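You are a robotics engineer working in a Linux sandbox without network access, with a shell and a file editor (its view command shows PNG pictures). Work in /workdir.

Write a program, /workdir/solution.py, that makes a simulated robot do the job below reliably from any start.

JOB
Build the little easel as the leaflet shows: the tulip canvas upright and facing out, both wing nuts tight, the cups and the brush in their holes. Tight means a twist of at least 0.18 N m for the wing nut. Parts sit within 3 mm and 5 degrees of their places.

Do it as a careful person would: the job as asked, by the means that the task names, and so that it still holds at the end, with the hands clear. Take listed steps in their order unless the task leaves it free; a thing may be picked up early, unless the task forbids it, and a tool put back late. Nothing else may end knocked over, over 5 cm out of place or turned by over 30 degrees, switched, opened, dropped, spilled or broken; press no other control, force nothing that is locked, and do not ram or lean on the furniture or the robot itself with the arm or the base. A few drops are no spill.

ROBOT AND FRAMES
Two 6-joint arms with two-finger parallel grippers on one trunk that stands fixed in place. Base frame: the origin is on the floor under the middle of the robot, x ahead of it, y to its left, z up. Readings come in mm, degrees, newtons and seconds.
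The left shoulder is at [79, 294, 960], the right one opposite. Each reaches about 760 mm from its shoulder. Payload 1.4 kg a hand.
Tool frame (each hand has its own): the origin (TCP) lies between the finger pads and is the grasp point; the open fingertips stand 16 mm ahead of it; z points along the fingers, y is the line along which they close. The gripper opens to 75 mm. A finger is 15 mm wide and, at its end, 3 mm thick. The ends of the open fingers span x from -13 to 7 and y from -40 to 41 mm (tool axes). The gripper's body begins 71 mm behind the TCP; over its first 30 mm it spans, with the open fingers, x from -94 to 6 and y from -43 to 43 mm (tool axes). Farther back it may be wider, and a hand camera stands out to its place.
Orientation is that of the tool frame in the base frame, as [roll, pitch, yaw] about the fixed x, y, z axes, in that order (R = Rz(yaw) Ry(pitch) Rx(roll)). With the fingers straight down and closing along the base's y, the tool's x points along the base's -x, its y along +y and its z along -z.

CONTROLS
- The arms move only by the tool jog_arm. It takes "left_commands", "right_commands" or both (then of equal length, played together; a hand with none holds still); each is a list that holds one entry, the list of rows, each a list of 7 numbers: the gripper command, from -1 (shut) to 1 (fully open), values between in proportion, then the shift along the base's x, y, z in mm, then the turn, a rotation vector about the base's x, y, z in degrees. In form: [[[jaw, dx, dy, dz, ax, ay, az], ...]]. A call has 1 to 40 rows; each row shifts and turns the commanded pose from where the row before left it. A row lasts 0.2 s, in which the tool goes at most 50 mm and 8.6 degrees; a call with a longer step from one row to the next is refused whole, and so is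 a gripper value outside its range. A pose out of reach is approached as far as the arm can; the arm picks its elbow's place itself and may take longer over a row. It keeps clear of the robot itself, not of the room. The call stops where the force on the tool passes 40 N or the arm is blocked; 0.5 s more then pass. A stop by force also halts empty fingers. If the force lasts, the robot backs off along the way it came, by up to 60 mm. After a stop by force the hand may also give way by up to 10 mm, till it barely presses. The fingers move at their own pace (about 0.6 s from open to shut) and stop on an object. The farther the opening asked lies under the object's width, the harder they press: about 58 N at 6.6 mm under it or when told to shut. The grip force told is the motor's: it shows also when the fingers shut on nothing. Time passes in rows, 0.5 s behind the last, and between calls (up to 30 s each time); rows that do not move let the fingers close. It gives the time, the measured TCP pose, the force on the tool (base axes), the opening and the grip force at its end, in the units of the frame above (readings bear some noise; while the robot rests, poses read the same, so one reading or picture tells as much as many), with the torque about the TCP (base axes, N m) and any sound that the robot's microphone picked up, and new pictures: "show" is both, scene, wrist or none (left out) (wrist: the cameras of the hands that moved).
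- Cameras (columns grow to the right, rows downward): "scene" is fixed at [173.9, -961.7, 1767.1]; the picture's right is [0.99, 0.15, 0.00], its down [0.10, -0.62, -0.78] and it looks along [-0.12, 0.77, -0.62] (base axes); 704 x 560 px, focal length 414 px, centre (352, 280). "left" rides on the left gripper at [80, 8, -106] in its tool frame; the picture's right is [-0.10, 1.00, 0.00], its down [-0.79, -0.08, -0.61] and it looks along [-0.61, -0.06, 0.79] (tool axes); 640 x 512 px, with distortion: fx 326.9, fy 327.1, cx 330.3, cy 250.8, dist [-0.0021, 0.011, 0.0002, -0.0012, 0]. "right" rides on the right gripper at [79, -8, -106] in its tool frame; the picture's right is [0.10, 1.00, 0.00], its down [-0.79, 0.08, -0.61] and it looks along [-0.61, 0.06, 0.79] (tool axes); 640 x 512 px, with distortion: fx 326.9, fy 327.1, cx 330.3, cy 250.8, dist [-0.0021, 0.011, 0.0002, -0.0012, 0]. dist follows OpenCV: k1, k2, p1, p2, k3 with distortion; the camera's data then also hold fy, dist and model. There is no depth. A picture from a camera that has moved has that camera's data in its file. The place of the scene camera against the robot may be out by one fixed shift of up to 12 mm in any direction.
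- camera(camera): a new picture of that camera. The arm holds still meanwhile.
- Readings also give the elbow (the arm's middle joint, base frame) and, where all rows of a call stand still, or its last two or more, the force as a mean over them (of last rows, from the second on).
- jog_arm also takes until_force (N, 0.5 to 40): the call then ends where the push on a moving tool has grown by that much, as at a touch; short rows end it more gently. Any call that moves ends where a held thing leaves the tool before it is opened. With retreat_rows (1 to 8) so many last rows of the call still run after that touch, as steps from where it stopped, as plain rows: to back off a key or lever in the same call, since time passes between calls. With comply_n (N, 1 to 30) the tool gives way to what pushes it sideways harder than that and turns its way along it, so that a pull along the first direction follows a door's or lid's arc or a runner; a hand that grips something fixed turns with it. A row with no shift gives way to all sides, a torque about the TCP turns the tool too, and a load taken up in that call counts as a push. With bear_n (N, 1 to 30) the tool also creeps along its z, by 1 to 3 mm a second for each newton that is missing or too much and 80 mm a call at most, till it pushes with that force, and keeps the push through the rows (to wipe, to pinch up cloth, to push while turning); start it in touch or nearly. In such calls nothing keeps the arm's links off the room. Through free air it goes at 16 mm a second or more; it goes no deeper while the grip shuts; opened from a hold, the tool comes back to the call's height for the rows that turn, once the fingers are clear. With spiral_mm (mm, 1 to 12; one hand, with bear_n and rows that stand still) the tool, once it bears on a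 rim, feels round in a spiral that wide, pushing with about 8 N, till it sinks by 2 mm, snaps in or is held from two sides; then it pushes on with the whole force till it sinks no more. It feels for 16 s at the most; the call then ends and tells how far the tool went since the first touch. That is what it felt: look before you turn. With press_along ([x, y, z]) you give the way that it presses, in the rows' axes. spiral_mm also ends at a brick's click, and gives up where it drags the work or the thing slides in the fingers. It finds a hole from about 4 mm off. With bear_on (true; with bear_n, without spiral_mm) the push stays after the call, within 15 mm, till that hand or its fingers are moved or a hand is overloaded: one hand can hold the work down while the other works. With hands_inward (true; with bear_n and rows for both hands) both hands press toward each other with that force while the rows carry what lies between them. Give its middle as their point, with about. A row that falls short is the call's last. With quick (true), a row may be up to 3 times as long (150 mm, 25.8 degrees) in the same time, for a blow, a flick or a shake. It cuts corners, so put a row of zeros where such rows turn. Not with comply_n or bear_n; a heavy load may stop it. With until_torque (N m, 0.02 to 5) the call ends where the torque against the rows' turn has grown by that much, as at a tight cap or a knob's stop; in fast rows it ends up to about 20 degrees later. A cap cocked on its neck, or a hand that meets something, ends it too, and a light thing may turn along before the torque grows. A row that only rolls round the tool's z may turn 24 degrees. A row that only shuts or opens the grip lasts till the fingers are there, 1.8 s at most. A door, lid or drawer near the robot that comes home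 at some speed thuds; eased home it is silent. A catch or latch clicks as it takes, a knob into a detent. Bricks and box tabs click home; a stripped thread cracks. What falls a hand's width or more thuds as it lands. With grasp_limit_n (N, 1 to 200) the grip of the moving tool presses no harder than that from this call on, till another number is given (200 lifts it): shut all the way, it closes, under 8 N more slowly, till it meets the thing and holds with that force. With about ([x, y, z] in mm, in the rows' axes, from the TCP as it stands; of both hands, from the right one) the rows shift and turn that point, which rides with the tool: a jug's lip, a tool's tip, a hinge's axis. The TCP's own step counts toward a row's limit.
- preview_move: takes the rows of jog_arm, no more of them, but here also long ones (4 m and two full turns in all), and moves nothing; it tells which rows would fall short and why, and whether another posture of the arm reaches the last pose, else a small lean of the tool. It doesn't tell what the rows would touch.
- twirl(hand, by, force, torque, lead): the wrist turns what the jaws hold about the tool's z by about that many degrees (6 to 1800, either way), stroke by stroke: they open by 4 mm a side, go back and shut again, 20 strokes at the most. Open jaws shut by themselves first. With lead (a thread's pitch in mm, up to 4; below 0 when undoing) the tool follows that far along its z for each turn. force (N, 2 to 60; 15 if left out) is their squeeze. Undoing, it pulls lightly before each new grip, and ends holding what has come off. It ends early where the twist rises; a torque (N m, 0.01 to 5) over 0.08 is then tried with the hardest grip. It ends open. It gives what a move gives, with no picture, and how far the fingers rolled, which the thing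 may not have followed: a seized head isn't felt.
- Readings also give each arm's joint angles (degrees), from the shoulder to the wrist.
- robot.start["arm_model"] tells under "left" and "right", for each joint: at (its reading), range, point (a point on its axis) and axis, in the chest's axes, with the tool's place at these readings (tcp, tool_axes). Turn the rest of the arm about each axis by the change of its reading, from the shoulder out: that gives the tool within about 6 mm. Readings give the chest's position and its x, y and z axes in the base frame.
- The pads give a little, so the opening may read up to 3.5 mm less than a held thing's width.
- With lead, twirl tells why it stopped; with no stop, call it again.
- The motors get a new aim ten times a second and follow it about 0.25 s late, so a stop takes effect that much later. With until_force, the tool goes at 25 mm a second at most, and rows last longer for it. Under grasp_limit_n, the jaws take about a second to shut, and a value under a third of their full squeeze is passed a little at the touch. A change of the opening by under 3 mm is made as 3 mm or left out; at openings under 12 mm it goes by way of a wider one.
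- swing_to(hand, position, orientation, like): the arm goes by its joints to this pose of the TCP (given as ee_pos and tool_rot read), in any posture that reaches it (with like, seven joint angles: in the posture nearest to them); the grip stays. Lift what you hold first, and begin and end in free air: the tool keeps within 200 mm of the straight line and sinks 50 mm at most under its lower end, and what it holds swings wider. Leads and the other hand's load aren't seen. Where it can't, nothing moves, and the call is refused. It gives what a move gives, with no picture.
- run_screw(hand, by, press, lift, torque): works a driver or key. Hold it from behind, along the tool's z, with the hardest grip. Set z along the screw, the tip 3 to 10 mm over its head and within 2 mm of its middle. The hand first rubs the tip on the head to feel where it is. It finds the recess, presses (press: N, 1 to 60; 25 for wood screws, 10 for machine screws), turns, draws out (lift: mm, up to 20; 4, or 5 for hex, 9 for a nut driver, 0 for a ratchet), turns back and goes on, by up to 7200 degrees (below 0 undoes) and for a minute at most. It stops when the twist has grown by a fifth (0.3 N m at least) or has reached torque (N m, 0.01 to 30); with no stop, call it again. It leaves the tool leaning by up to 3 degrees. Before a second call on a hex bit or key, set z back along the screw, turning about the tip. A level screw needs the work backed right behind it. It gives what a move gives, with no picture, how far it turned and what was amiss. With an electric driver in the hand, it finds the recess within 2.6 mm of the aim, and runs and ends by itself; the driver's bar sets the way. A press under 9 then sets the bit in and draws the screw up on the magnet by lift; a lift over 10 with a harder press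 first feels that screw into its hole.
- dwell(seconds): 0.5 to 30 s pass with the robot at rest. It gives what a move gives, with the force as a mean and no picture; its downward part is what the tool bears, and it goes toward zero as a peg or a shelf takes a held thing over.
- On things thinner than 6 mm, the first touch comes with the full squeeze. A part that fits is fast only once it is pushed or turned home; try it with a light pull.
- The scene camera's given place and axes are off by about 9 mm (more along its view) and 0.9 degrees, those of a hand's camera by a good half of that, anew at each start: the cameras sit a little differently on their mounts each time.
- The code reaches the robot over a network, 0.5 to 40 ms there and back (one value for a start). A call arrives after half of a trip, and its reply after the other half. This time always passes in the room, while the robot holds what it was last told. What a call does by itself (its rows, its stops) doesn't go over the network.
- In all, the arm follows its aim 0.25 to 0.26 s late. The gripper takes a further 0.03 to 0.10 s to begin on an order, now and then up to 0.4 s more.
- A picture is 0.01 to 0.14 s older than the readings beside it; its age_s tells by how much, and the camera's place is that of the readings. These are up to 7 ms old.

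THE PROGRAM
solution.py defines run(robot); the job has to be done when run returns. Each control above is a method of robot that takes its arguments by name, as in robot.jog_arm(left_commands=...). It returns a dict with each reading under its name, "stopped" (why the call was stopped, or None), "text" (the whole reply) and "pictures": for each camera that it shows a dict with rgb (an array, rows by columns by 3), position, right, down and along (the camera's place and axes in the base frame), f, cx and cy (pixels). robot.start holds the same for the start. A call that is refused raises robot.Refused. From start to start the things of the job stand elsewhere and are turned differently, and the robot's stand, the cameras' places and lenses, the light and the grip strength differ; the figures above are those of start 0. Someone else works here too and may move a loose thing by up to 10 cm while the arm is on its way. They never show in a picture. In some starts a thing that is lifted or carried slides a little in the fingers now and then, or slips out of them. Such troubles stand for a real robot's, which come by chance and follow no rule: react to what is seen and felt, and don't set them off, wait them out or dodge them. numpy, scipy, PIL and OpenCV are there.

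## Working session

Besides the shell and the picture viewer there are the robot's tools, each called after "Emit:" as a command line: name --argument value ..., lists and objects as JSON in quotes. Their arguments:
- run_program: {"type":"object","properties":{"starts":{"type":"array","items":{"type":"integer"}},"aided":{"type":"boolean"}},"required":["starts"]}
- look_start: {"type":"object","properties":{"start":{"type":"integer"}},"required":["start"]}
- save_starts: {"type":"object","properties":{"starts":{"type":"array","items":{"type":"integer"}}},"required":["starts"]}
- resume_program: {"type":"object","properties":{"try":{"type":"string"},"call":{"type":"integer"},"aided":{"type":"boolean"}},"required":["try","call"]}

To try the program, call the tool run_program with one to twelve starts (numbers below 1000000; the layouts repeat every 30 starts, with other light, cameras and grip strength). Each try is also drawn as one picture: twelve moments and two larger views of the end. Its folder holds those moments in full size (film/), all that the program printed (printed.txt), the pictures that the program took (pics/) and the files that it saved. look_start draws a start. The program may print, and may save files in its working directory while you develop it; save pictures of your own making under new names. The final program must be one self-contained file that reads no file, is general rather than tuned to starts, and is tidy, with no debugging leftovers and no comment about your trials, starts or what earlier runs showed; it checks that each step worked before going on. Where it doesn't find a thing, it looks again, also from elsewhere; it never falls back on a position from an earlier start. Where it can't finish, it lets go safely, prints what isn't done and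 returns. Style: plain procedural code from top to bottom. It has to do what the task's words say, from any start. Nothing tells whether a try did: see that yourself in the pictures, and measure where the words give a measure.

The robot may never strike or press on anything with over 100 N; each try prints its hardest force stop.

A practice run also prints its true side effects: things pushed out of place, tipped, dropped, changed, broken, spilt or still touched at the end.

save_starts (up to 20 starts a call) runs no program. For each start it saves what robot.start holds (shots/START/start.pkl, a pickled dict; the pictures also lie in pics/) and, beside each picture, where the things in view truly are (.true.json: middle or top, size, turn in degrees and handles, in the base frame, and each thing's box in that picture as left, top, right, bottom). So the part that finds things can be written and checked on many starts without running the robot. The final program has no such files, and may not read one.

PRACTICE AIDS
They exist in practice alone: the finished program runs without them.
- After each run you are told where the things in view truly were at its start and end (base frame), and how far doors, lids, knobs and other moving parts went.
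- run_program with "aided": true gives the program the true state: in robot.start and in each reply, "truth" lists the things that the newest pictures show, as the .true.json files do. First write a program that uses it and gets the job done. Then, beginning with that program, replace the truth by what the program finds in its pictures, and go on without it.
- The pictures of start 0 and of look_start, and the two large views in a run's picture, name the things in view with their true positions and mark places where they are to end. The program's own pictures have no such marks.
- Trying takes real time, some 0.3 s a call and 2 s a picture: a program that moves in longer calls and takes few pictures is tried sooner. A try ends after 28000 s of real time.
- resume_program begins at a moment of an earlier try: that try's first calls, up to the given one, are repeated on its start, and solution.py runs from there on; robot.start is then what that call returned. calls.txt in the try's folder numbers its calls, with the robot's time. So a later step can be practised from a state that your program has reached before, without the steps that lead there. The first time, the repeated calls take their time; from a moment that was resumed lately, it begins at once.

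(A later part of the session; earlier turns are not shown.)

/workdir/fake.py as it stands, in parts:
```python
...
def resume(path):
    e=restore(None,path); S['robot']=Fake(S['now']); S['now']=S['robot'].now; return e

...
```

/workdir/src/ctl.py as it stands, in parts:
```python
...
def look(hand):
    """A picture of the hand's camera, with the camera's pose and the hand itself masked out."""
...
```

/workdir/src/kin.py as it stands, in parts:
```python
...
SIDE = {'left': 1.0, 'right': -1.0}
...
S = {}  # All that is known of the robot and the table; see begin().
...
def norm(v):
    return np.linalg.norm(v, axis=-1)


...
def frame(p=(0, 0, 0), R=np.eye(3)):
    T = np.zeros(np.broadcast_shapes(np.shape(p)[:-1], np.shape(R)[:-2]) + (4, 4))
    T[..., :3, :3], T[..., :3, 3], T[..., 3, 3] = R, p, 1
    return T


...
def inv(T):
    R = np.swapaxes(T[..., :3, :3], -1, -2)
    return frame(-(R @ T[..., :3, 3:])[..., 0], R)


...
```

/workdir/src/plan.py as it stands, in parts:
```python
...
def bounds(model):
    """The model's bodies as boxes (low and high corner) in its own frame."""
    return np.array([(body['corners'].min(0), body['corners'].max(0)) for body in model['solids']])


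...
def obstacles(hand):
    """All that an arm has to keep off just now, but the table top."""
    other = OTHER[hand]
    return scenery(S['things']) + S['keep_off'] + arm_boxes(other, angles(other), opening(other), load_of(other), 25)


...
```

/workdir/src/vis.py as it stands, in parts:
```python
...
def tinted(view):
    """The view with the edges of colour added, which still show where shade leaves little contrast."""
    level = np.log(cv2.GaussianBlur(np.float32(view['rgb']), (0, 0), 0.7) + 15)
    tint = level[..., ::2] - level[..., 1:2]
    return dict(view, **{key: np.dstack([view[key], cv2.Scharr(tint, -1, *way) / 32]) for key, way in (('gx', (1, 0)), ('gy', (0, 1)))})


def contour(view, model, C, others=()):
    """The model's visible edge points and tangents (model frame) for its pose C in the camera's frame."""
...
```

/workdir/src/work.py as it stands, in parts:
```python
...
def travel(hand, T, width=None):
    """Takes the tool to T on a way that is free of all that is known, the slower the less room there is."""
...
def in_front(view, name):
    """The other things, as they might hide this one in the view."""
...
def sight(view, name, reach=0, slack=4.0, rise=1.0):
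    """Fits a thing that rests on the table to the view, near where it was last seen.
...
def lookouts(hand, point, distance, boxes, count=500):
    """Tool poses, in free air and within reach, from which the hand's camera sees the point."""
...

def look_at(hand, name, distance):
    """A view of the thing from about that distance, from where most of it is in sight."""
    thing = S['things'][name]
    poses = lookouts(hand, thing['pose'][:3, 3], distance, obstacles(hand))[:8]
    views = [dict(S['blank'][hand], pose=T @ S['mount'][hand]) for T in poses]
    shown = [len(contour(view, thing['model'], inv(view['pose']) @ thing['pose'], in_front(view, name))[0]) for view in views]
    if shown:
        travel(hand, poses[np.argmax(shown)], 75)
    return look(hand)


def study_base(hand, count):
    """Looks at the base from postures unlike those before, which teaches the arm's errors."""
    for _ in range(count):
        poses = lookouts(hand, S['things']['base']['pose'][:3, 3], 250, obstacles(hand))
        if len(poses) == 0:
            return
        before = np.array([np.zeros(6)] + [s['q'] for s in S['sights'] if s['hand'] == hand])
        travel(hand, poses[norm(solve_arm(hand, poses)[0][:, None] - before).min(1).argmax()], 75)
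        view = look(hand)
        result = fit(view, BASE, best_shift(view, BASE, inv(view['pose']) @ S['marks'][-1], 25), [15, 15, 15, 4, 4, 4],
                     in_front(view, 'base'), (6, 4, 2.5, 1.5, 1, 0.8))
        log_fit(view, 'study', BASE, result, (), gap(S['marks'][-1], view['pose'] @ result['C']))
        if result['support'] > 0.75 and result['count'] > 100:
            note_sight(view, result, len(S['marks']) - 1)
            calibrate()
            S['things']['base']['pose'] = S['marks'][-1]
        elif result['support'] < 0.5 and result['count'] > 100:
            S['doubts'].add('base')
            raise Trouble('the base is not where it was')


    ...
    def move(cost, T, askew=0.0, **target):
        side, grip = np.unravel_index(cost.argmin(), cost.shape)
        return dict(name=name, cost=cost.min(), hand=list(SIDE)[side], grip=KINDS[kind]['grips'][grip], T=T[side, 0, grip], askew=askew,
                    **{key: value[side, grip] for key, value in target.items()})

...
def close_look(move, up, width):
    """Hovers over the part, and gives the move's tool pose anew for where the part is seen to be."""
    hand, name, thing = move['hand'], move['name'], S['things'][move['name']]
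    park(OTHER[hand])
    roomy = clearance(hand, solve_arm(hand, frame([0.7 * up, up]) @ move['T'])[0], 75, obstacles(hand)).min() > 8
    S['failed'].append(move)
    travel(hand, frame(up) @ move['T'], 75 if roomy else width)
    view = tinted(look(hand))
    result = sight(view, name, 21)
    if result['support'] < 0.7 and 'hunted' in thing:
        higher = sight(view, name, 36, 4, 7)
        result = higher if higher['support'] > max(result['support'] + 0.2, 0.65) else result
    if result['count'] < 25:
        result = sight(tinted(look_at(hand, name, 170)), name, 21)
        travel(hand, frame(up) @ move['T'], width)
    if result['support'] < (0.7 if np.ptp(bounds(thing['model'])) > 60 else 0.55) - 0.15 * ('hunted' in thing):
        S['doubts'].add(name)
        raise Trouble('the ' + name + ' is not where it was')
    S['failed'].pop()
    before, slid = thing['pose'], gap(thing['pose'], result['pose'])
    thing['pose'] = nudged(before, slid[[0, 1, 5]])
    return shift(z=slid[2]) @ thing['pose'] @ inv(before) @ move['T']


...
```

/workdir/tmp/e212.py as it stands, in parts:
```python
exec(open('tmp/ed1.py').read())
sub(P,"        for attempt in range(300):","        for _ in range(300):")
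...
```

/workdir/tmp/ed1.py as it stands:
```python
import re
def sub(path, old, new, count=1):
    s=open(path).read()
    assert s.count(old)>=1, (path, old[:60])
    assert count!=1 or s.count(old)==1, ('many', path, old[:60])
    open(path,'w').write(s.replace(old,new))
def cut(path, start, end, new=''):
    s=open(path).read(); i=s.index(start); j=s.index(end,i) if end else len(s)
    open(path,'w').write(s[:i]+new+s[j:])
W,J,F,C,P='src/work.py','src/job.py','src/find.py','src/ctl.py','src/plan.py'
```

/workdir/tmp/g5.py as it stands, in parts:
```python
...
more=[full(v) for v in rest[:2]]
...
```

```bash
cd /workdir && sed -n 545,1159p src/work.py
```

```text
def easel_parts(step):
    """The model, in the base's frame, of what the step's part fits into, and how well its place is known.

    The uprights have play, so only the edges near the mouth count for what goes onto them.
    """
    model, mouths = built(S['done']), apply(frame(step['out'] * step['lead']) @ step['goal'], np.array(step['tips'], float))
    height = mouths[0, 2]
    if height <= 0:
        model = S['things']['base']['model']
    else:
        near = (norm(model['points'][:, None] - mouths).min(1) < 55) & (model['points'][:, 2] > 0.1)
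        rods = [rod for rod in model['rods'] if norm(rod[0] - mouths).min() < 55]
        model = dict(model, rods=rods, **{key: model[key][near] for key in ('points', 'tangents')})
    play = 1.5 + height / 100
    return model, known_about(frame(mouths.mean(0)), (play, play, 1.0), (0.3, 0.3, 0.3 + play / 5))


def around(view):
    """What may hide the held part and what may hide its mate, placed in the view."""
    held, back = S['held'], inv(view['pose'])
    hand, W = back @ tool(held['hand']), back @ S['things']['base']['pose']
    others = [(thing['model'], back @ thing['pose']) for name, thing in S['things'].items()
              if name != 'base' and norm(thing['pose'][:2, 3] - S['things']['base']['pose'][:2, 3]) < 330]
    if view['hand'] != held['hand']:
        others.append((bulky(round(opening(held['hand'])), held['hand']), hand))
    return others + [(S['things']['base']['model'], W)], others + [(held['model'], hand @ held['pose'])]


def slop(C, point):
    """The spread, in a model's frame, that a fit has beyond its own reckoning: most along the line of sight."""
    line = (inv(C)[:3, 3] - point) * 0.008
    spread = np.diag(np.square([0.1] * 3 + [0.15] * 3))
    spread[:3, :3] += np.outer(line, line)
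    return spread


def edge_info(view, model, C, others):
    """What the model's edges would tell about its pose in the view; a sliver of it counts for little."""
    points, tangents = contour(view, model, C, others)
    if len(points) < 8:
        return np.zeros((6, 6))
    J = slope(view, C, points, image_edges(view, C, points, tangents)[1])
    return J.T @ J / 4 * min(len(points) / 50, 1) ** 8


def watch(step, goal):
    """Takes the free hand to a new place from which its camera best sees the held part meet its place."""
    held, W = S['held'], S['things']['base']['pose']
    hand, mate, easel_known = OTHER[held['hand']], *easel_parts(step)
    tips = np.array(step['tips'], float)
    point = apply(W @ frame(step['out'] * step['lead']) @ goal, tips.mean(0))
    boxes = obstacles(hand)
    for T in (way_in(step, goal, 0), way_in(step, goal, step['lead'])):
        boxes += arm_boxes(held['hand'], solve_arm(held['hand'], T)[0], 75, load_of(held['hand']), 20)
    options = np.concatenate([lookouts(hand, point, distance, boxes)[:25] for distance in (200, 250, 310)])
    part = tool(held['hand']) @ held['pose']
    own = unit((inv(part) @ camera_pose(held['hand'], angles(held['hand'])))[:3, 3] - tips.mean(0))
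    known = np.diag(1 / np.square([2.0] * 6))
    known[:3, :3] += (np.eye(3) - np.outer(own, own)) / 0.6 ** 2
    across = np.diag([1, 0.1, 0.1] if step['kind'] == 'canvas' else 1 - 0.8 * np.abs(step['out']))
    doubts = []
    for T in options:
        view = dict(S['blank'][hand], pose=T @ S['mount'][hand])
        for_part, for_mate = around(view)
        C, E, X = inv(view['pose']) @ part, inv(view['pose']) @ W, adjoint(inv(part) @ W)
        spread = X @ np.linalg.inv(edge_info(view, mate, E, for_mate) + easel_known) @ X.T + slop(C, tips.mean(0))
        info = edge_info(view, held['model'], C, for_part)
        spread = np.linalg.inv(known + np.linalg.solve(np.eye(6) + info @ spread, info))
        at_tips = [across @ goal[:3, :3] @ adjoint(frame(-tip))[:3] for tip in tips]
        doubts.append(np.sqrt(max(np.trace(A @ spread @ A.T) for A in at_tips)) + 0.5 * np.exp(-norm(gap(tool(hand), T)[:3]) / 70))
    for k in np.argsort(doubts)[:4]:
        try:
            travel(hand, options[k], 75)
            log('watch', len(options), np.sort(doubts)[[0, len(doubts) // 2]], options[k][:3, 3])
            return [hand]
        except Trouble:
            continue
    return []


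def see_base(view, reach=5):
    """Fits the base to the view, near where it was last seen."""
    base = S['things']['base']
    prior, others = inv(view['pose']) @ base['pose'], in_front(view, 'base')
    start = best_shift(view, base['model'], prior, reach, others)
    result = fit(view, base['model'], start, [6, 6, 1.5, 0.3, 0.3, 2], others, (4, 2.5, 1.5, 1, 0.8), prior)
    result['pose'] = view['pose'] @ result['C']
    log_fit(view, 'base', base['model'], result, others, gap(base['pose'], result['pose']))
    return result


def follow_base(views, reach=5):
    """Notes where the base has been pushed to, if it has. True if it was seen."""
    base = S['things']['base']
    good = [r for r in (see_base(view, reach) for view in views) if r['support'] > 0.65 and r['count'] > 70]
    if good:
        moved = np.average([gap(base['pose'], r['pose'])[[0, 1, 5]] for r in good], 0, [r['count'] ** 2 for r in good])
        if norm(moved[:2]) > 2.5 or abs(moved[2]) > 0.6:
            log('easel moved', moved)
            base['pose'] = nudged(base['pose'], moved)
    return len(good) > 0


def see_mate(view, step, others):
    """Fits the part of the easel that the step's part goes into."""
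    mate, known = easel_parts(step)
    prior = inv(view['pose']) @ S['things']['base']['pose']
    starts = (prior, best_shift(view, mate, prior, 9, others))
    result = max((fit(view, mate, start, known, others, (3, 2, 1.5, 1, 0.8), prior) for start in starts), key=lambda r: r['support'])
    log_fit(view, 'mate', mate, result, others, untwist(inv(prior) @ result['C']))
    return result


def known_about(T, shifts, turns):
    """A prior in a model's frame, from spreads along and about the axes of a frame T in it."""
    back = adjoint(inv(T))
    return back.T @ np.diag(1 / np.square([*shifts, *turns])) @ back


def evidence(result, prior, hold, spread, least=0):
    """What a fit's edges alone tell about the change from its prior, given a further spread: a weight and a pull."""
    damp = np.linalg.inv(np.eye(6) + result['info'] @ spread) * (result['support'] > 0.45 and result['count'] > least)
    return damp @ result['info'], damp @ (result['info'] + hold) @ untwist(inv(prior) @ result['C'])


def see_held(view, others):
    """Fits the held part in its own hand's view, and follows it if it has slid between the pads."""
    held = S['held']
    to_camera = inv(view['pose']) @ tool(held['hand'])
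    prior, pads = to_camera @ held['taken'], inv(held['taken']) @ PAD
    hold = known_about(pads, (1, 0.25, 1), (0.4, 0.7, 0.4))
    result = fit(view, held['model'], prior, hold, others, (2.5, 1.5, 1, 0.8))
    if result['support'] < (0.5 if result['count'] < 80 else 0.75):
        loose = known_about(pads, (4, 0.4, 4), (0.7, 6, 0.7))
        starts = [prior @ pads @ shift(x, 0, z) @ ry(turn) @ inv(pads) for x, z, turn in SLIDES]
        best = max((fit(view, held['model'], start, loose, others, prior=prior) for start in starts), key=lambda r: r['support'])
        if best['support'] > max(result['support'] + 0.15, 0.65):
            log('slid in the hand', result['support'], best['support'], untwist(inv(prior @ pads) @ best['C'] @ pads))
            prior, hold = best['C'], hold / 4
            held.update(taken=inv(to_camera) @ prior, slid=True)
            result = fit(view, held['model'], prior, hold, others, (1.5, 1, 0.8))
    log_fit(view, 'held ' + held['name'], held['model'], result, others, untwist(inv(prior @ pads) @ result['C'] @ pads))
    return result['support'], hold, *evidence(result, prior, hold, slop(prior, pads[:3, 3]))


SLIDES = [(0, 0, 0), (0, 0, 4), (4, 0, 0), (-4, 0, 0), (0, 0, 6), (0, 0, -6), (0, 0, 13), (0, 0, -13)]


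def line_up(step, hands):
    """Measures how the held part stands to its place in the easel, with the cameras of these hands, its own first.

    Two small errors are weighed, both in the part's frame: of the hand against the easel, and of the part in the hand.
    True if the part was seen in the hand.
    """
    held, views = S['held'], [look(hand) for hand in hands]
    seen = follow_base(views)
    W, tip = S['things']['base']['pose'], np.mean(step['tips'], 0)
    known = easel_parts(step)[1]
    support, hold, weight, own_pull = see_held(views[0], around(views[0])[0])
    X = inv(W) @ tool(held['hand']) @ held['taken']
    total, pull, both = np.zeros((12, 12)), np.concatenate([np.zeros(6), own_pull]), np.hstack([np.eye(6)] * 2)
    total[:6, :6], total[6:, 6:] = known_about(inv(held['taken']), (2.5, 2.5, 2.5), (0.5, 0.5, 0.5)), hold + weight
    for view in views:
        for_part, for_mate = around(view)
        prior = inv(view['pose']) @ W
        mate = see_mate(view, step, for_mate)
        seen |= mate['support'] > 0.4
        if view is views[0]:
            weight, more = evidence(mate, prior, known, slop(prior, apply(X, tip)))
            total[:6, :6] += adjoint(X).T @ weight @ adjoint(X)
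            pull[:6] -= adjoint(X).T @ more
        elif mate['support'] > 0.45:
            so_far, A = both @ np.linalg.solve(total, pull), adjoint(inv(X))
            spread = A @ np.linalg.inv(mate['info'] + known) @ A.T + slop(mate['C'] @ X, tip)
            hold = np.linalg.inv(both @ np.linalg.solve(total, both.T) + spread) / 2
            prior = mate['C'] @ X @ twist(so_far)
            starts = (prior, mate['C'] @ inv(W) @ tool(held['hand']) @ held['pose'])
            part = max((fit(view, held['model'], start, hold, for_part, (3, 2, 1.5, 1, 0.8), prior) for start in starts),
                       key=lambda r: r['support'])
            log_fit(view, held['name'], held['model'], part, for_part, untwist(inv(prior) @ part['C']))
            if 'slid' in held and part['support'] < 0.58:
                raise Trouble('the ' + held['name'] + ' has slid in the fingers')
            weight, more = evidence(part, prior, hold, spread, 27)
            total += both.T @ weight @ both
            pull += both.T @ (more + weight @ so_far)
    if not seen:
        S['doubts'].add('base')
        raise Trouble('the easel is not where it was')
    change = np.linalg.solve(total, pull)
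    log('line_up', change, np.sqrt(np.diag(both @ np.linalg.solve(total, both.T))))
    held['pose'] = held['taken'] @ twist(both @ change)
    return support > 0.5


def ramp(keys):
    """Rows between key rows; the first number of a key tells how many rows lead to it."""
    keys = np.array(keys, float)
    return np.concatenate([keys[:1, 1:]] + [np.linspace(a[1:], b[1:], int(b[0]) + 1)[1:] for a, b in zip(keys, keys[1:])])


def leaning(step, goal, signs):
    """The tool's poses, forces and bearing points that work a part in: it lands leaning, so that one edge dips into the
    hole, slides till that edge meets the hole's wall, and is then set straight."""
    held, W = S['held'], S['things']['base']['pose']
    out = W[:3, :3] @ step['out']
    u, v = signs[0] * W[:3, 0], signs[1] * np.cross(out, W[:3, 0])
    mouth = frame(out * step['lead']) @ W @ goal @ inv(held['pose'])
    tips = apply(held['pose'], np.array(step['tips'], float))
    first = tips[(apply(mouth, tips) @ u).argmax()]
    lean, swing = (5.0, 0.0) if len(tips) == 1 else (3.0, 1.3)
    # rows, lean to u and to v, swing of the far tip, slide along u and v, height, force along u and v, press, way to the middle
    k = ramp([(0, lean, 5, -swing, -2.2, -2.2, 5, 0, 0, 0, 0), (4, lean, 5, -swing, -2.2, -2.2, -1.5, 0, 0, 0, 0),
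              (2, lean, 5, -swing, -2.2, -2.2, -1.5, 0, 0, 1, 0), (6, lean, 5, -swing, 1.2, 1.2, -1.5, 0.7, 0.7, 1, 0),
              (2, lean, 5, -swing, 1.2, 1.2, -3, 0.7, 0.7, 1.2, 0), (5, 0, 5, -swing, 0, 1.2, -4, 0, 0.7, 1.2, 1),
              (5, 0, 5, swing, 0, 1.2, -4, 0, 0.7, 1.2, 1), (5, 0, 0, 0, 0, 0, -5, 0, 0, 1.5, 1),
              (2, 0.7, 0, 0, 0, 0, -5, 0, 0, 1.8, 1), (2, -0.7, -1, 0, 0, 0, -5, 0, 0, 1.8, 1), (2, 0, 0, 0, 0, 0, -5, 0, 0, 1.8, 1)])
    k[:, 5] = np.maximum(k[:, 5], -0.9 / stiffness(held['hand'], mouth, first, out))
    u2, v2, pivot = step['sense'] * u, step['sense'] * v, apply(mouth, first)
    turns = rot(k[:, :3] @ [np.cross(out, u), np.cross(out, v), np.cross(v2, u)])
    poses = frame(pivot + k[:, 3:6] @ [u2, v2, out], turns) @ frame(-pivot) @ mouth
    return poses, k[:, 6:9] @ [u2, v2, -out], first + k[:, 9:] * (tips.mean(0) - first)


def height_of(step, goal):
    """How far the held part's tips still are from home, the farthest of them."""
    held, W = S['held'], S['things']['base']['pose']
    tips = np.array(step['tips'], float)
    return ((apply(inv(W) @ tool(held['hand']) @ held['pose'], tips) - apply(goal, tips)) @ step['out']).max()


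def way_in(step, goal, height):
    """The tool's pose with the held part so high over its home."""
    return S['things']['base']['pose'] @ frame(step['out'] * height) @ goal @ inv(S['held']['pose'])


def turned(T, point, turns):
    """The tool's pose turned about one of its points by each of the rotation vectors."""
    return frame(apply(T, point), rot(turns)) @ frame(-apply(T, point)) @ T


def relax(hand):
    """Takes the strain off a hand that is held fast."""
    S['lag'][hand] = np.zeros(6)
    for _ in range(2):
        drive(hand, [tool(hand)] * 2)


def press_home(step, goal, hands):
    """Pushes the entered part home, harder and with a wiggle where it sticks. True if it got there."""
    held, W = S['held'], S['things']['base']['pose']
    hand, out, tip = held['hand'], W[:3, :3] @ step['out'], apply(held['pose'], np.mean(step['tips'], 0))
    before = height_of(step, goal)
    S['goal'][hand] = way_in(step, goal, max(min(before, step['lead'] - 5), 0))
    for height in (before - 12, -1) if before > 16 else (-1,):
        glide(hand, way_in(step, goal, height), 6, push=-out * step['force'][0] / 2, point=tip)
        log('home?', height_of(step, goal), off_by(hand, way_in(step, goal, 0), tip))
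        if height_of(step, goal) > max(before - 4, 12):
            return False
    T = way_in(step, goal, 0)
    wiggle = np.array([(1, 0), (0, 1), (-1, 0), (0, -1), (0, 0), (0, 0)]) @ [W[:3, 0], np.cross(out, W[:3, 0])] * 0.8
    for force in step['force']:
        drive(hand, turned(T, tip, wiggle), -out * force, tip, (6, 2))
        log('pushed', force, height_of(step, goal), off_by(hand, T, tip), gap(T, tool(hand))[3:], S['now'][hand + '_force'])
        if height_of(step, goal) < 0.8:
            break
    drive(hand, [way_in(step, goal, min(height_of(step, goal), 0))] * 2, -out / 2, tip, (6, 2))
    log('eased', height_of(step, goal), off_by(hand, T, tip))
    return height_of(step, goal) < (6.5 if step['kind'] in ('cup', 'brush') else 3.3)


def centre_home(step, goal, hands):
    """Stands the canvas down in the middle of the groove, along which it can slide. True if it got there."""
< truncated lines 273-340 >
...eaning(step, goal, signs)[0][[0, 6, 14, 24]] for signs in step['leans']])
    q, slack = solve_arm(hand, strokes)
    free = clearance(hand, q.reshape(-1, 6), opening(hand), obstacles(hand)).reshape(slack.shape)
    ease = np.minimum(slack.min(1), 6) + np.minimum(free.min(1), 3) * 2
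    order = [int(k) for k in np.argsort(-ease) if ease[k] > min(ease.max() - 2, 4)]
    log('leans', slack.min(1), free.min(1), order)
    for attempt in range(12):
        settle(hand, way_in(step, goal, lead + 6), apply(held['pose'], np.mean(step['tips'], 0)), 1.5, out, 2)
        if attempt % 3 == 2:
            hands[1:] = watch(step, goal) or hands[1:]
        line_up(step, hands)
        if height_of(step, goal) > lead - step['bite']:
            enter(step, goal, step['leans'][order[attempt % len(order)]])
        log('entered?', attempt, height_of(step, goal) - lead)
        if height_of(step, goal) < lead - step['bite'] and step['finish'](step, goal, hands):
            return
        drive(hand, [tool(hand)] * 2)
    raise Trouble('the ' + held['name'] + ' did not go in')


def bring(step, goal):
    """Takes the held part to just before its place, and the other hand to where it can watch. Gives the hands that see it."""
    hand = S['held']['hand']
    travel(hand, S['things']['base']['pose'] @ frame(step['hover']) @ goal @ inv(S['held']['pose']))
    hands = [hand] + watch(step, goal)
    line_up(step, hands)
    return hands


# ---------------------------------------------------------------- checking a fitted part, and pinching a peg home

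def see_fitted(view, name, step, least=0.56):
    """How the part that was let go sits in the easel, or None if the view doesn't show it there; and the easel's pose."""
    thing = S['things'][name]
    follow_base([view])
    thing['pose'] = S['things']['base']['pose'] @ thing['seat']
    mate, slide = see_mate(view, step, in_front(view, 'base')), 4 * (step['kind'] == 'peg')
    hold, others = firmness(thing['seat'], 1.2 + slide * np.abs(step['out']), (1.5, 1.5, 1.5)), in_front(view, name)
    starts = [mate['C'] @ frame(step['out'] * way * slide) @ thing['seat'] for way in {0, -1, 1, -2, -3, 2} if slide or way == 0]
    part = max((fit(view, thing['model'], start, hold, others, (3, 2, 1.5, 1, 0.8)) for start in starts), key=lambda r: r['support'])
    seat, line = inv(mate['C']) @ part['C'], unit(apply(inv(mate['C']), (0, 0, 0)) - thing['seat'][:3, 3])
    off = gap(thing['seat'], seat)[:3] * (1 - np.abs(step['out']) * (slide > 0))
    log_fit(view, 'placed ' + name, thing['model'], part, others, gap(step['goal'], seat))
    log('placed', name, view['hand'], mate['support'], part['count'], part['support'], gap(step['goal'], seat)[:3], norm(off - line * (off @ line)))
    there = part['support'] > least and part['count'] > 20 and norm(off - line * (off @ line)) < 3
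    return seat if there else None, view['pose'] @ mate['C']


def stands_straight(name):
    """True unless one of the hands' cameras shows the brush leaning in its hole."""
    views = [tinted(look(hand)) for hand in SIDE]
    return all((view['pose'] @ sight(view, name, 4)['C'])[2, 2] > np.cos(np.radians(2.7)) for view in views)


def is_there(name, step):
    """True if a hand's camera shows the part in its place. The more views have failed to, the clearer the next must be."""
    hands = [S['things'][name]['by'], OTHER[S['things'][name]['by']]] * 3
    for turn in range(step['kind'] == 'canvas', 6):
        view = look(hands[turn]) if turn < 2 else look_at(hands[turn], name, 160 + 20 * turn)
        if see_fitted(view, name, step, min(0.56 + 0.04 * turn, 0.7))[0] is not None:
            return step['kind'] != 'brush' or stands_straight(name)
    return False


PINCH = np.array([-3.0, 0.0, 7.0])


def pinch_costs(hand, step, things, least=2):
    """The least cost of setting the fingers before a peg and behind its upright, first straight and then askew.

    Gives that cost and, in the base's frame, the tool's two poses; the hand comes from the upright's outer side.
    """
    outward = 90 - 90 * np.sign(step['goal'][0, 3])
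    flip, pitch, roll, askew = np.array([(180 * (pitch > 0), pitch, roll, askew) for pitch in (-46, -50, -55, -60, 60, 63)
                                         for roll in (0, -4, 4) for askew in (-33, 33)]).T
    poses = np.array([step['goal'] @ shift(y=-4) @ rx(roll) @ rz(outward + flip + turn) @ ry(-pitch) @ frame(R=DOWN) @ frame(-PINCH)
                      for turn in np.outer([0, 1, 1 / 3, 2 / 3], askew)])
    stations = np.concatenate([poses, shift(y=-8) @ poses[:1], shift(y=-8) @ poses[:1] @ shift(z=-30), poses[1:] @ shift(z=-30)])
    cost = effort(hand, things['base']['pose'] @ stations, 75, scenery(things), least) + np.abs(roll) / 4 + (pitch > 0)
    return cost.min(), poses[:2, cost.argmin()]


def pinch(hand, end, width):
    """Shuts the fingers bit by bit from that opening on, while the tool goes to end, and opens them again."""
    poses = np.concatenate([[S['goal'][hand]] * 3, between(S['goal'][hand], end, 10), [end] * 4])
    S['goal'][hand] = end
    send(hand, forward(hand, beyond(hand, solve_arm(hand, poses)[0])), ramp([(0, width + 8), (3, width), (10, 29), (3, 25)])[:, 0], grasp_limit_n=200)
    log('pinched', opening(hand), S['now'][hand + '_gripper_force'], gap(end, tool(hand)))
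    set_grip(hand, 68)


def pinch_home(name, step):
    """Squeezes the entered peg into its upright. True once it is seen to be home.

    The straight pinch ends when the peg's tip comes out behind and meets the finger; the askew one leaves room for the tip,
    and a last straight one sets the peg square again.
    """
    costs, poses = both_hands(pinch_costs, step, S['things'])
    log('pinch', costs)
    if np.isinf(costs.min()):
        raise Trouble('there is no room to press the ' + name + ' home')
    hand, (straight, askew) = list(SIDE)[costs.argmin()], poses[costs.argmin()]
    park(OTHER[hand])
    travel(hand, S['things']['base']['pose'] @ shift(y=-6) @ straight @ shift(z=-30), 75)
    for attempt in range(5):
        seat, W = see_fitted(look(hand), name, step)
        log_truth(name)
        if seat is not None:
            S['things'][name]['seat'] = seat
        proud = (S['things'][name]['seat'] - step['goal'])[:3, 3] @ step['out']
        if seat is not None and proud < 1.5 + 0.3 * attempt or seat is None and attempt > 0:
            break
        if proud > 6:
            settle(hand, W @ shift(y=1 - proud / 2) @ straight, PINCH, 1.5, tries=2, width=75)
            pinch(hand, W @ shift(y=-1) @ straight, 38 + proud)
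        glide(hand, W @ straight)
        settle(hand, W @ shift(y=-1) @ askew, PINCH, 1.5, tries=2)
        pinch(hand, W @ askew, 44)
        glide(hand, W @ shift(y=2) @ straight)
        pinch(hand, S['goal'][hand], 46)
        glide(hand, W @ straight @ shift(z=-30), width=75)
    return seat is not None and proud < 2.7


# ---------------------------------------------------------------- tightening a wing nut

def wrench_costs(hand, step, things, least=2, ends=np.arange(0, 360, 15), span=90):
    """The least cost of turning a nut on its stud by span degrees, so that the grip ends at one of these yaws; that grip and yaw."""
    W, G = things['base']['pose'], grip_poses('nut')
    stations = np.array([shift(z=z) @ rz(turn) for z in (3, 9) for turn in np.linspace(-8, span + 6, 5)] + [shift(z=35) @ rz(span)])
    T = frame(apply(W, step['goal'][:3, 3])) @ rz(ends)[:, None] @ stations[:, None, None] @ G
    others = boxes_of(block(-22, 22, -22, 22, 0, 24), W @ shift(-2 * step['goal'][0, 3]) @ step['goal'])
    cost = effort(hand, T.reshape(len(T), -1, 4, 4), 46, scenery(things) + others, least).reshape(T.shape[1:3])
    cost += own_costs('nut') + distrust(hand, T[0])
    turn, grip = np.unravel_index(cost.argmin(), cost.shape)
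    return cost.min(), G[grip], ends[turn]


def reach_nut(name, step, ends, span):
    """Takes the hand that can best turn the nut so to just over it. Gives that hand, its grip and the yaw to end at, or None."""
    costs, grips, ends = both_hands(wrench_costs, step, without(name), 2, ends, span)
    log('wrench', costs, ends)
    if np.isinf(costs.min()):
        return None
    hand, grip, end = list(SIDE)[costs.argmin()], grips[costs.argmin()], ends[costs.argmin()]
    at = S['things']['base']['pose'] @ S['things'][name]['seat']
    S['failed'].append(dict(hand=hand, T=frame(at[:3, 3]) @ rz(end - 8) @ grip))
    park(OTHER[hand])
    travel(hand, frame(at[:3, 3] + 25 * UP) @ rz(end + span) @ grip, 46)
    return hand, grip, end


def note_nut(name, pose):
    S['things'][name].update(pose=pose, seat=inv(S['things']['base']['pose']) @ pose)


def see_nut(hand, name, sure=0.62):
    """Notes where the nut stands and how it is turned; other turns are tried unless the fit is sure. True if it is there."""
    view, pose = look(hand), S['things']['base']['pose'] @ S['things'][name]['seat']
    prior = inv(view['pose']) @ pose
    best = fit(view, NUT, best_shift(view, NUT, prior, 6), [2, 2, 1, 0.5, 0.5, 1.5], (), (3, 2, 1.5, 1, 0.8), prior)
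    if best['support'] < sure:
        starts = [best_shift(view, NUT, prior @ rz(turn), 12) for turn in range(0, 180, 12)]
        other = max((fit(view, NUT, start, [3, 3, 1, 0.5, 0.5, 5]) for start in starts), key=lambda r: r['support'])
        best = other if other['support'] > best['support'] + 0.04 else best
    seen = view['pose'] @ best['C']
    log_fit(view, 'nut', NUT, best, (), gap(pose, seen))
    note_nut(name, frame(seen[:3, 3]) @ rz(yaw_of(seen)) if best['support'] > 0.55 else pose)
    return best['support'] > 0.55


def grip_nut(hand, name, grip, yaw):
    """Shuts the fingers on the nut with the grip at that yaw. Gives the nut's place."""
    at = frame(S['things'][name]['pose'][:3, 3])
    settle(hand, at @ rz(yaw) @ grip, inv(grip)[:3, 3], 1.2, tries=2)
    set_grip(hand, 0, 2, grasp_limit_n=200)
    return at


def free_nut(hand, name, grip, start, then=()):
    """Opens the fingers and goes on through the poses then. Notes how far they have turned the nut since that yaw."""
    thing, turn = S['things'][name], wrap(start - yaw_of(tool(hand) @ inv(grip)))
    note_nut(name, thing['pose'] @ rz(-turn))
    thing['turned'] = thing.get('turned', 0) + turn
    S['failed'] = S['failed'] if turn < 20 else []
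    drive(hand, [tool(hand)] * 3 + list(then), pace=(30, 8), width=46)


def twist_on(hand):
    """The clockwise torque (N m) of the fingers, from how far the soft joints trail their command."""
    q = angles(hand)
    J = leverage(hand, q, PAD[:3, 3]) / STIFFNESS[:, None]
    usual = np.diag(np.square(0.25 / np.array([5, 5, 5, 0.08, 0.08, 2])))
    return -np.linalg.solve(J.T @ J + usual, J.T @ (joints(hand, S['aim'][hand])[0] - q))[5]


def run_down(name, step):
    """Gives the nut quarter turns, held by its hub and by its wing tips in turn, till it bites. False if it isn't on the stud."""
    plan, misses = reach_nut(name, step, np.arange(0, 360, 15), 90), 0
    if plan is None:
        raise Trouble('there is no room to turn the ' + name)
    hand, grip, end = plan
    for _ in range(32):
        seen = see_nut(hand, name)
        start = min(end + 12 + (yaw_of(S['things'][name]['pose']) - end - 12) % 90, end + 96)
        at = grip_nut(hand, name, grip, start)
        misses = misses + 1 if opening(hand) < 9 else 0
        free = misses or drive(hand, at @ rz(np.linspace(start, end, 13)[1:]) @ grip, pace=(30, 8), until_torque=0.15)
        yaw = end + wrap(yaw_of(tool(hand) @ inv(grip)) - end)
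        log('stroke', start - end, yaw - end, opening(hand), twist_on(hand))
        if misses > 2 or not misses and (not free or yaw > end + 1.3):
            break
        free_nut(hand, name, grip, start, at @ rz(np.linspace(yaw, end + 90, 13)) @ grip)
    relax(hand)
    free_nut(hand, name, grip, start)
    retreat(hand, 25)
    return see_nut(hand, name, 1) or seen or not misses


def tighten(name, step):
    """Turns the nut on bit by bit, by its wing tips or else by its hub. True once it takes about twice the twist asked for."""
    before = yaw_of(S['things'][name]['pose'])
    for across, span, width in ((94, 30, 26), (0, 60, 9)):
        plan = reach_nut(name, step, before + across - span - np.array([0, 180]), span)
        if plan:
            break
    else:
        return False
    hand, grip, end = plan
    see_nut(hand, name)
    start = end + span + np.clip(wrap(yaw_of(S['things'][name]['pose']) - before, 180), -6, 6)
    at, twists, tight = grip_nut(hand, name, grip, start), [0, 0, 0], False
    for yaw in np.arange(start - 3, end - 7, -3):
        if tight or opening(hand) < width or not drive(hand, [at @ rz(yaw) @ grip] * 3):
            break
        twists.append(twist_on(hand))
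        log('tighten', start - yaw, opening(hand), twists[-1], S['now'][hand + '_ft_torque'][2])
        tight = (twists[-1] > 0.42 or min(twists[-4:]) > 0.32) and S['now'][hand + '_ft_torque'][2] > 0.2
    relax(hand)
    free_nut(hand, name, grip, start)
    retreat(hand, 25)
    see_nut(hand, name, 1)
    return tight


def screw_down(name, step):
    """Runs the nut down and tightens it. False if it isn't on the stud."""
    for attempt in range(9):
        if attempt % 3 == 0 and not run_down(name, step):
            return False
        if tighten(name, step) and S['things'][name]['turned'] > 1200:
            log('screwed', S['things'][name]['turned'])
            return True
    raise Trouble('the ' + name + ' could not be tightened')


# ---------------------------------------------------------------- the leaflet's steps

def step(kind, place, lead, hover, tips=((0, 0, 0),), out=UP, force=(2.5, 5, 10), sense=1, bite=3.2, finish=press_home,
         leans=((1, 1), (1, -1), (-1, -1), (-1, 1))):
    return dict(kind=kind, goal=shift(*place), lead=lead, hover=np.array(hover, float), tips=tips, out=np.array(out, float),
                force=force, sense=sense, bite=bite, finish=finish, leans=leans)


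ENDS = [(x, 0, 0) for x in POSTS]
ONE_WAY = ((1, -1), (-1, -1))
STEPS = ([step('upright', (x, 35, 0), 18, (0, 0, 48), [(0, 0, -18)]) for x in POSTS[::-1]]
         + [step('peg', (x, 27.2, 22), 20, (0, -42, 18), [(0, 20, 0)], (0, -1, 0), (2.5, 3, 3.5),
                 bite=1.2, finish=twist_in, leans=ONE_WAY) for x in POSTS]
         + [step('ledge', (0, 35, 29), 131, (0, 0, 178), ENDS, sense=-1),
            step('canvas', (-0.7, 16.3, 42), 13, (0, -22, 42), ENDS, finish=centre_home, leans=ONE_WAY),
            step('clamp', (0, 35, 132), 28, (0, 0, 75), ENDS, sense=-1),
            step('crossbar', (0, 35, 160), 23, (0, 0, 48), ENDS, sense=-1)]
         + [step('washer', (x, 35, 172), 11, (0, 0, 36), sense=-1, bite=2.8, finish=drop_home) for x in POSTS]
         + [step('nut', (x, 35, 174), 9, (0, 0, 34), sense=-1, bite=0.8, finish=caught) for x in POSTS]
         + [step('cup', (x, -50, -20), 20, (0, 0, 48)) for x in (-45, 45)] + [step('brush', (103, -48, -20), 20, (0, 0, 48))])
```

```bash
cd /workdir && export OMP_NUM_THREADS=1 && cat > tmp/t211.py <<'E'
import sys
exec(open('/workdir/sim.py').read().split("if __name__")[0])
resume('runs/051_start264/state_200.pk')
name='peg 2'; thing=S['things'][name]
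print(thing['pose'][:3,3], {n:np.round(t['pose'][:2,3]).tolist() for n,t in S['things'].items()})
for hand in SIDE:
  for distance in (150,170,200,220,250,280):
    t0=time.time()
    poses=lookouts(hand,thing['pose'][:3,3],distance,obstacles(hand))
    views=[dict(S['blank'][hand],pose=T@S['mount'][hand]) for T in poses[:30]]
    shown=[len(contour(v,thing['model'],inv(v['pose'])@thing['pose'],in_front(v,name))[0]) for v in views]
    print(hand,distance,len(poses),shown[:12],round(time.time()-t0,2))
E
python tmp/t211.py; grep -c "n 0 sup" runs/0{45,47,49,50,51}_*/log.txt | awk -F: '$2>0' | wc -l
```

```text
[620.7   73.44 747.  ] {'leaflet': [658.0, -167.0], 'ledge': [429.0, -520.0], 'rack': [514.0, -330.0], 'brush': [514.0, -330.0], 'washer 1': [515.0, -385.0], 'washer 2': [515.0, -430.0], 'crossbar': [304.0, -450.0], 'stand': [525.0, 111.0], 'canvas': [525.0, 111.0], 'cup 2': [260.0, -145.0], 'peg 1': [219.0, -77.0], 'peg 2': [621.0, 73.0], 'nut 2': [266.0, -53.0], 'clamp': [437.0, 367.0], 'cup 1': [373.0, -415.0], 'nut 1': [432.0, -371.0], 'base': [420.0, -74.0]}
left 150 0 [] 0.02
left 170 0 [] 0.02
left 200 2 [43, 20] 0.03
left 220 8 [88, 82, 0, 0, 0, 135, 153, 135] 0.03
left 250 10 [155, 161, 162, 84, 154, 135, 161, 95, 160, 158] 0.04
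left 280 12 [97, 161, 147, 140, 161, 158, 152, 162, 147, 158, 154, 161] 0.04
right 150 0 [] 0.02
right 170 0 [] 0.02
right 200 0 [] 0.03
right 220 0 [] 0.02
right 250 5 [158, 157, 157, 159, 156] 0.04
right 280 11 [157, 162, 156, 162, 157, 157, 161, 160, 160, 157, 160] 0.05
50
```

```bash
cd /workdir && for r in runs/04[5-9]_* runs/05[01]_*; do c=$(grep -c "is not where it was" $r/log.txt 2>/dev/null); if [ "${c:-0}" -ge 3 ]; then echo "== $r $c"; grep -B2 "is not where it was" $r/log.txt | grep -v "^--" | cut -c1-90 | tail -9; fi; done 2>&1 | head -70
```

```text
== runs/045_start120 5
[1269] === FIT cup 2 left 2.06
[1272]   fit cup 2 n 160 sup 0.07 [-9.87  1.54 -0.46 -0.02 -0.01  0.  ]
[1272] TROUBLE the cup 2 is not where it was 
[1380] === FIT cup 2 left 2.07
[1382]   fit cup 2 n 160 sup 0.28 [-1.08  8.86 -0.75  0.04  0.05 -0.02]
[1382] TROUBLE the cup 2 is not where it was 
[1457] === FIT cup 2 left 2.07
[1459]   fit cup 2 n 160 sup 0.22 [ 7.99 -0.77  3.93  0.05 -0.14 -0.01]
[1459] TROUBLE the cup 2 is not where it was 
== runs/045_start144 10
[331] === MOVE peg 2 left 13.53 0.0 [364.14 208.08]
[334]   fit peg 2 n 0 sup 0.0 [-0.  0.  0.  0. -0.  0.]
[334] TROUBLE the peg 2 is not where it was 
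[338] === MOVE peg 2 left 13.51 0.0 [364.14 208.08]
[341]   fit peg 2 n 0 sup 0.0 [-0.  0.  0.  0. -0. -0.]
[341] TROUBLE the peg 2 is not where it was 
[344] === MOVE peg 2 left 13.74 0.0 [364.14 208.08]
[346]   fit peg 2 n 0 sup 0.0 [-0.  0.  0.  0. -0. -0.]
[346] TROUBLE the peg 2 is not where it was 
== runs/047_start185 7
[402] === FIT peg 2 left 15.63
[406]   fit peg 2 n 137 sup 0.35 [ 1.7   1.75  0.43 -0.04  0.01  3.09]
[406] TROUBLE the peg 2 is not where it was 
[426] === FIT peg 2 left 10.86
[429]   fit peg 2 n 135 sup 0.39 [ 0.5  -6.19  1.93  0.04  0.02  3.2 ]
[429] TROUBLE the peg 2 is not where it was 
[434] === FIT peg 2 left 13.31
[437]   fit peg 2 n 139 sup 0.33 [ 0.55  0.13  0.52  0.05 -0.02  1.7 ]
[437] TROUBLE the peg 2 is not where it was 
== runs/051_start264 12
[342]   fit peg 2 n 0 sup 0.0 [-0.  0.  0. -0.  0.  0.]
[343]   fit peg 2 n 0 sup 0.0 [-0.  0.  0. -0.  0.  0.]
[344] TROUBLE the peg 2 is not where it was 
[349]   fit peg 2 n 0 sup 0.0 [-0. -0.  0.  0.  0. -0.]
[350]   fit peg 2 n 0 sup 0.0 [-0. -0.  0.  0.  0. -0.]
[351] TROUBLE the peg 2 is not where it was 
[356]   fit peg 2 n 0 sup 0.0 [-0. -0.  0.  0.  0.  0.]
[357]   fit peg 2 n 0 sup 0.0 [-0. -0.  0.  0.  0.  0.]
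[358] TROUBLE the peg 2 is not where it was 
```

```bash
cd /workdir && export OMP_NUM_THREADS=1 && cp -r src src_bak10 && cat > tmp/e300.py <<'E'
exec(open('tmp/ed1.py').read())
cut(W,'def look_at(hand, name, distance):','def study_base(hand, count):','''def look_at(hand, name, distance):
    """A view of the thing from where most of it is in sight: from that distance, or from farther if that shows much more."""
    thing, boxes = S['things'][name], obstacles(hand)
    point = thing['pose'][:3, 3]
    poses = np.concatenate([lookouts(hand, point, distance + more, boxes, 1500)[:10] for more in (0, 40, 80, 120)])
    views = [dict(S['blank'][hand], pose=T @ S['mount'][hand]) for T in poses]
    shown = [len(contour(view, thing['model'], inv(view['pose']) @ thing['pose'], in_front(view, name))[0])
             / norm(view['pose'][:3, 3] - point) for view in views]
    if shown:
        travel(hand, poses[np.argmax(shown)], 75)
    return look(hand)


''')
sub(W,'''    if result['count'] < 25:
        result = sight(tinted(look_at(hand, name, 170)), name, 21)
        travel(hand, frame(up) @ move['T'], width)
    if result['support'] < (0.7 if np.ptp(bounds(thing['model'])) > 60 else 0.55) - 0.15 * ('hunted' in thing):
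''','''    least = (0.7 if np.ptp(bounds(thing['model'])) > 60 else 0.55) - 0.15 * ('hunted' in thing)
    if result['count'] < 25 or result['support'] < least and 'hunted' in thing:
        other = sight(tinted(look_at(hand, name, 170)), name, 21)
        result = other if result['count'] < 25 or other['support'] > 0.75 else result
        travel(hand, frame(up) @ move['T'], width)
    if result['support'] < least:
''')
E
python tmp/e300.py; sed -n 112,130p src/work.py; cat src/dev3.py; cat build.sh
```

```text
def look_at(hand, name, distance):
    """A view of the thing from where most of it is in sight: from that distance, or from farther if that shows much more."""
    thing, boxes = S['things'][name], obstacles(hand)
    point = thing['pose'][:3, 3]
    poses = np.concatenate([lookouts(hand, point, distance + more, boxes, 1500)[:10] for more in (0, 40, 80, 120)])
    views = [dict(S['blank'][hand], pose=T @ S['mount'][hand]) for T in poses]
    shown = [len(contour(view, thing['model'], inv(view['pose']) @ thing['pose'], in_front(view, name))[0])
             / norm(view['pose'][:3, 3] - point) for view in views]
    if shown:
        travel(hand, poses[np.argmax(shown)], 75)
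    return look(hand)


def study_base(hand, count):
    """Looks at the base from postures unlike those before, which teaches the arm's errors."""
    for _ in range(count):
        poses = lookouts(hand, S['things']['base']['pose'][:3, 3], 250, obstacles(hand))


LIMIT = 15
def run(robot):
    import glob
    t = robot.start['time']; found = []
    for d in sorted(glob.glob('/workdir/runs/0*')):
        if os.path.exists(d + '/calls.txt') and int(d.split('/')[-1][:3]) >= 40:
            for line in open(d + '/calls.txt'):
                w = line.split()
                if w and w[0].isdigit() and abs(float(w[1]) - t) < 0.06 and os.path.exists(d + '/state_%s.pk' % w[0]): found.append((int(w[0]), d))
    n, d = max(found)
    restore(robot, d + '/state_%d.pk' % n); log('resumed', d, n)
    if 'adrift' not in S: S.update(adrift={'left', 'right'}, chance=np.random.default_rng(0), home=S['marks'][-1])
    try:
        while S['done'] < LIMIT: finish_step()
        print('done', S['done'])
    except Trouble as trouble: print('stopped', trouble)
    for hand in SIDE: park(hand); look(hand)
    log_truth(); log_end()
#!/bin/bash
cd /workdir/src; cat kin.py vis.py models.py parts.py devlog.py ctl.py plan.py work.py "$@" > ../solution.py
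cd ..; python lint.py
```

```bash
cd /workdir && export OMP_NUM_THREADS=1 && sed -i 's/^LIMIT = .*/LIMIT = 4/' src/dev3.py && ./build.sh find.py job.py dev3.py; python -c "import solution" && echo ok; ls runs | tail -3
```

```text
TWICE run
ok
051_start267
051_start275
051_start280
```

Emit:
resume_program --try "051_start264" --call 200 --aided true

```text
start 264: the program ran to its end; ended at 787 s after 145 calls; force stops 0; side effects: none; picture: runs/052_start264/film.png
truly, at the start (base frame, mm): easel base middle [431.0, -74.0, 753.0], turned 179.0 degrees; canvas ledge middle [439.0, -522.0, 753.0], turned 75.0 degrees; tulip canvas middle [525.0, 110.0, 790.0], turned -90.0 degrees; canvas clamp middle [450.0, 120.0, 746.0], turned -95.0 degrees; easel crossbar middle [304.0, -448.0, 746.0], turned -72.0 degrees; red paintbrush middle [515.0, -330.0, 809.0], turned -90.0 degrees; easel upright middle [358.0, 162.0, 748.0], turned 82.0 degrees; washer middle [515.0, -385.0, 757.0], turned -90.0 degrees; dipper cup middle [466.0, -224.0, 761.0], turned -36.0 degrees; easel upright middle [249.0, 170.0, 748.0], turned 84.0 degrees; ledge peg middle [221.0, -76.0, 747.0], turned -162.0 degrees; washer middle [515.0, -430.0, 757.0], turned -90.0 degrees; dipper cup middle [261.0, -145.0, 761.0], turned -8.0 degrees; wing nut middle [334.0, -214.0, 748.0], turned -128.0 degrees; wing nut middle [268.0, -54.0, 748.0], turned 70.0 degrees; leaflet middle [752.0, -172.0, 873.0], turned -92.0 degrees
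truly, at the end (base frame, mm): easel base middle [420.0, -75.0, 753.0], turned -81.0 degrees; canvas ledge middle [439.0, -522.0, 753.0], turned 75.0 degrees; tulip canvas middle [525.0, 110.0, 790.0], turned -90.0 degrees; canvas clamp middle [424.0, 357.0, 746.0], turned -52.0 degrees; easel crossbar middle [304.0, -448.0, 746.0], turned -72.0 degrees; red paintbrush middle [515.0, -330.0, 809.0], turned -90.0 degrees; easel upright middle [462.0, -124.0, 848.0], turned 100.0 degrees; washer middle [515.0, -385.0, 757.0], turned -90.0 degrees; dipper cup middle [373.0, -412.0, 761.0], turned -129.0 degrees; easel upright middle [446.0, -15.0, 848.0], turned 98.0 degrees; washer middle [515.0, -430.0, 757.0], turned -90.0 degrees; dipper cup middle [266.0, -143.0, 761.0], turned -8.0 degrees; wing nut middle [432.0, -369.0, 748.0], turned 119.0 degrees
done 4
calls 345 cpu 14
```

```bash
cd /workdir && grep -v "study" runs/052_start264/log.txt | cut -c1-130 | head -24; grep -n "===\|TROUBLE\|END" runs/052_start264/log.txt | cut -c1-120
```

```text
[200] resumed /workdir/runs/051_start264 200
[200] === MOVE peg 2 left 13.33 0.0 [413.32 202.89]
[203]   fit peg 2 n 0 sup 0.0 [-0. -0.  0. -0. -0. -0.]
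[205]   fit peg 2 n 158 sup 0.91 [ 2.32  0.05 -1.75  0.03  0.   -0.61]
[210]   settle 2 [ 0.69  0.57 -0.18]
[212]   settle 1 [ 0.5   0.27 -0.69]
[213] gripped peg 2 12.8 55.0 [ 0.09  0.42 -1.08]
[214] lifted [-0.68  1.48 -9.05  0.48  0.81  0.02]
[218]   settle 1 [ 1.09 -0.03  1.87]
[221] === FIT peg 2 left 5.11
[223]   fit peg 2 n 110 sup 0.94 [ 1.46  1.1  -0.7   0.07  0.04 -0.65]
[226]   settle 1 [ 0.47 -0.04  0.07]
[228]   settle 1 [0.65 0.06 0.61]
[229] gripped peg 2 12.8 54.8 [ 0.05 -0.04  0.21]
[230] lifted [-1.8   0.66 -3.16  0.05  0.52  0.07]
[232] watch 10 [0.92 0.97] [ 394.19 -186.71  844.83]
[234]   fit base n 148 sup 0.97 [-1.09 -0.65  0.52 -0.17  0.24 -0.09]
[234]   fit base n 213 sup 0.98 [ 0.42 -0.25 -0.58 -0.07  0.08  0.06]
[234]   fit held peg 2 n 31 sup 0.84 [ 0.03 -0.01 -0.27 -0.01  0.2   0.01]
[234]   fit mate n 60 sup 0.71 [ 0.68  0.3  -0.1   0.03 -0.    0.  ]
[234]   fit mate n 154 sup 0.7 [ 0.07  0.1  -0.78 -0.12  0.02 -0.14]
[234]   fit peg 2 n 104 sup 0.79 [-1.89  1.26 -0.87  0.08  0.02 -0.05]
[234] line_up [-0.68  0.21 -0.27  0.1   0.02  0.02 -0.01 -0.29  0.04 -0.35  0.02  0.01] [0.52 0.54 0.33 0.57 0.6  0.61]
[234] leans [38.2  41.08] [13.98 13.98] [0, 1]
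2:[200] === MOVE peg 2 left 13.33 0.0 [413.32 202.89]
10:[221] === FIT peg 2 left 5.11
73:[270] === MOVE peg 1 right 16.42 16 [ 245.62 -556.15]
103:[292] === FIT peg 1 right 5.6
175:[345] END 4 787.3 14.05
```

```bash
cd /workdir && export OMP_NUM_THREADS=1 && ./build.sh find.py job.py && cp solution.py tmp/solution_053.py && python replay.py runs/051_start280 120 2>&1 | tail -3; du -sh runs; df -h /workdir | tail -1
```

```text
ended: call 109 differs by 3.8
calls 109 of 1087 done 0 largest difference 3.83
8.5G	runs
/dev/vda        252G   11G   72G  13% /
```

```bash
cd /workdir && export OMP_NUM_THREADS=1 && grep "^\[10[5-9]\]\|^\[11[0-2]\]" runs/051_start280/log.txt | cut -c1-110 | head -12; python replay.py runs/051_start275 150 2>&1 | tail -2
```

```text
[105] gripped base 58.1 57.3 [ 0.11  0.48 -0.29]
[106]   trailing [ 10.36 -18.04   0.  ] -2.3 [-0.8   3.41 -0.02]
[108] anchored left None [ 2.4  -2.8   1.3  -0.62 -0.62 -0.37]
[108]   trailing [  8.83 -12.31   0.  ] -1.73 [-2.15  5.75 -0.02]
[110] anchored left None [ 2.8  -2.6   1.9  -0.58 -0.73 -0.16]
[110]   trailing [ 3.69 -3.9   0.  ] -0.28 [-3.27  7.3  -0.02]
[112] anchored left None [ 2.8  -2.7   0.9  -0.48 -0.7  -0.24]
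[112]   trailing [ 2.92 -3.25  0.  ] -0.15 [-3.46  7.21 -0.02]
ended: limit
calls 151 of 1020 done 1 largest difference 0.00
```

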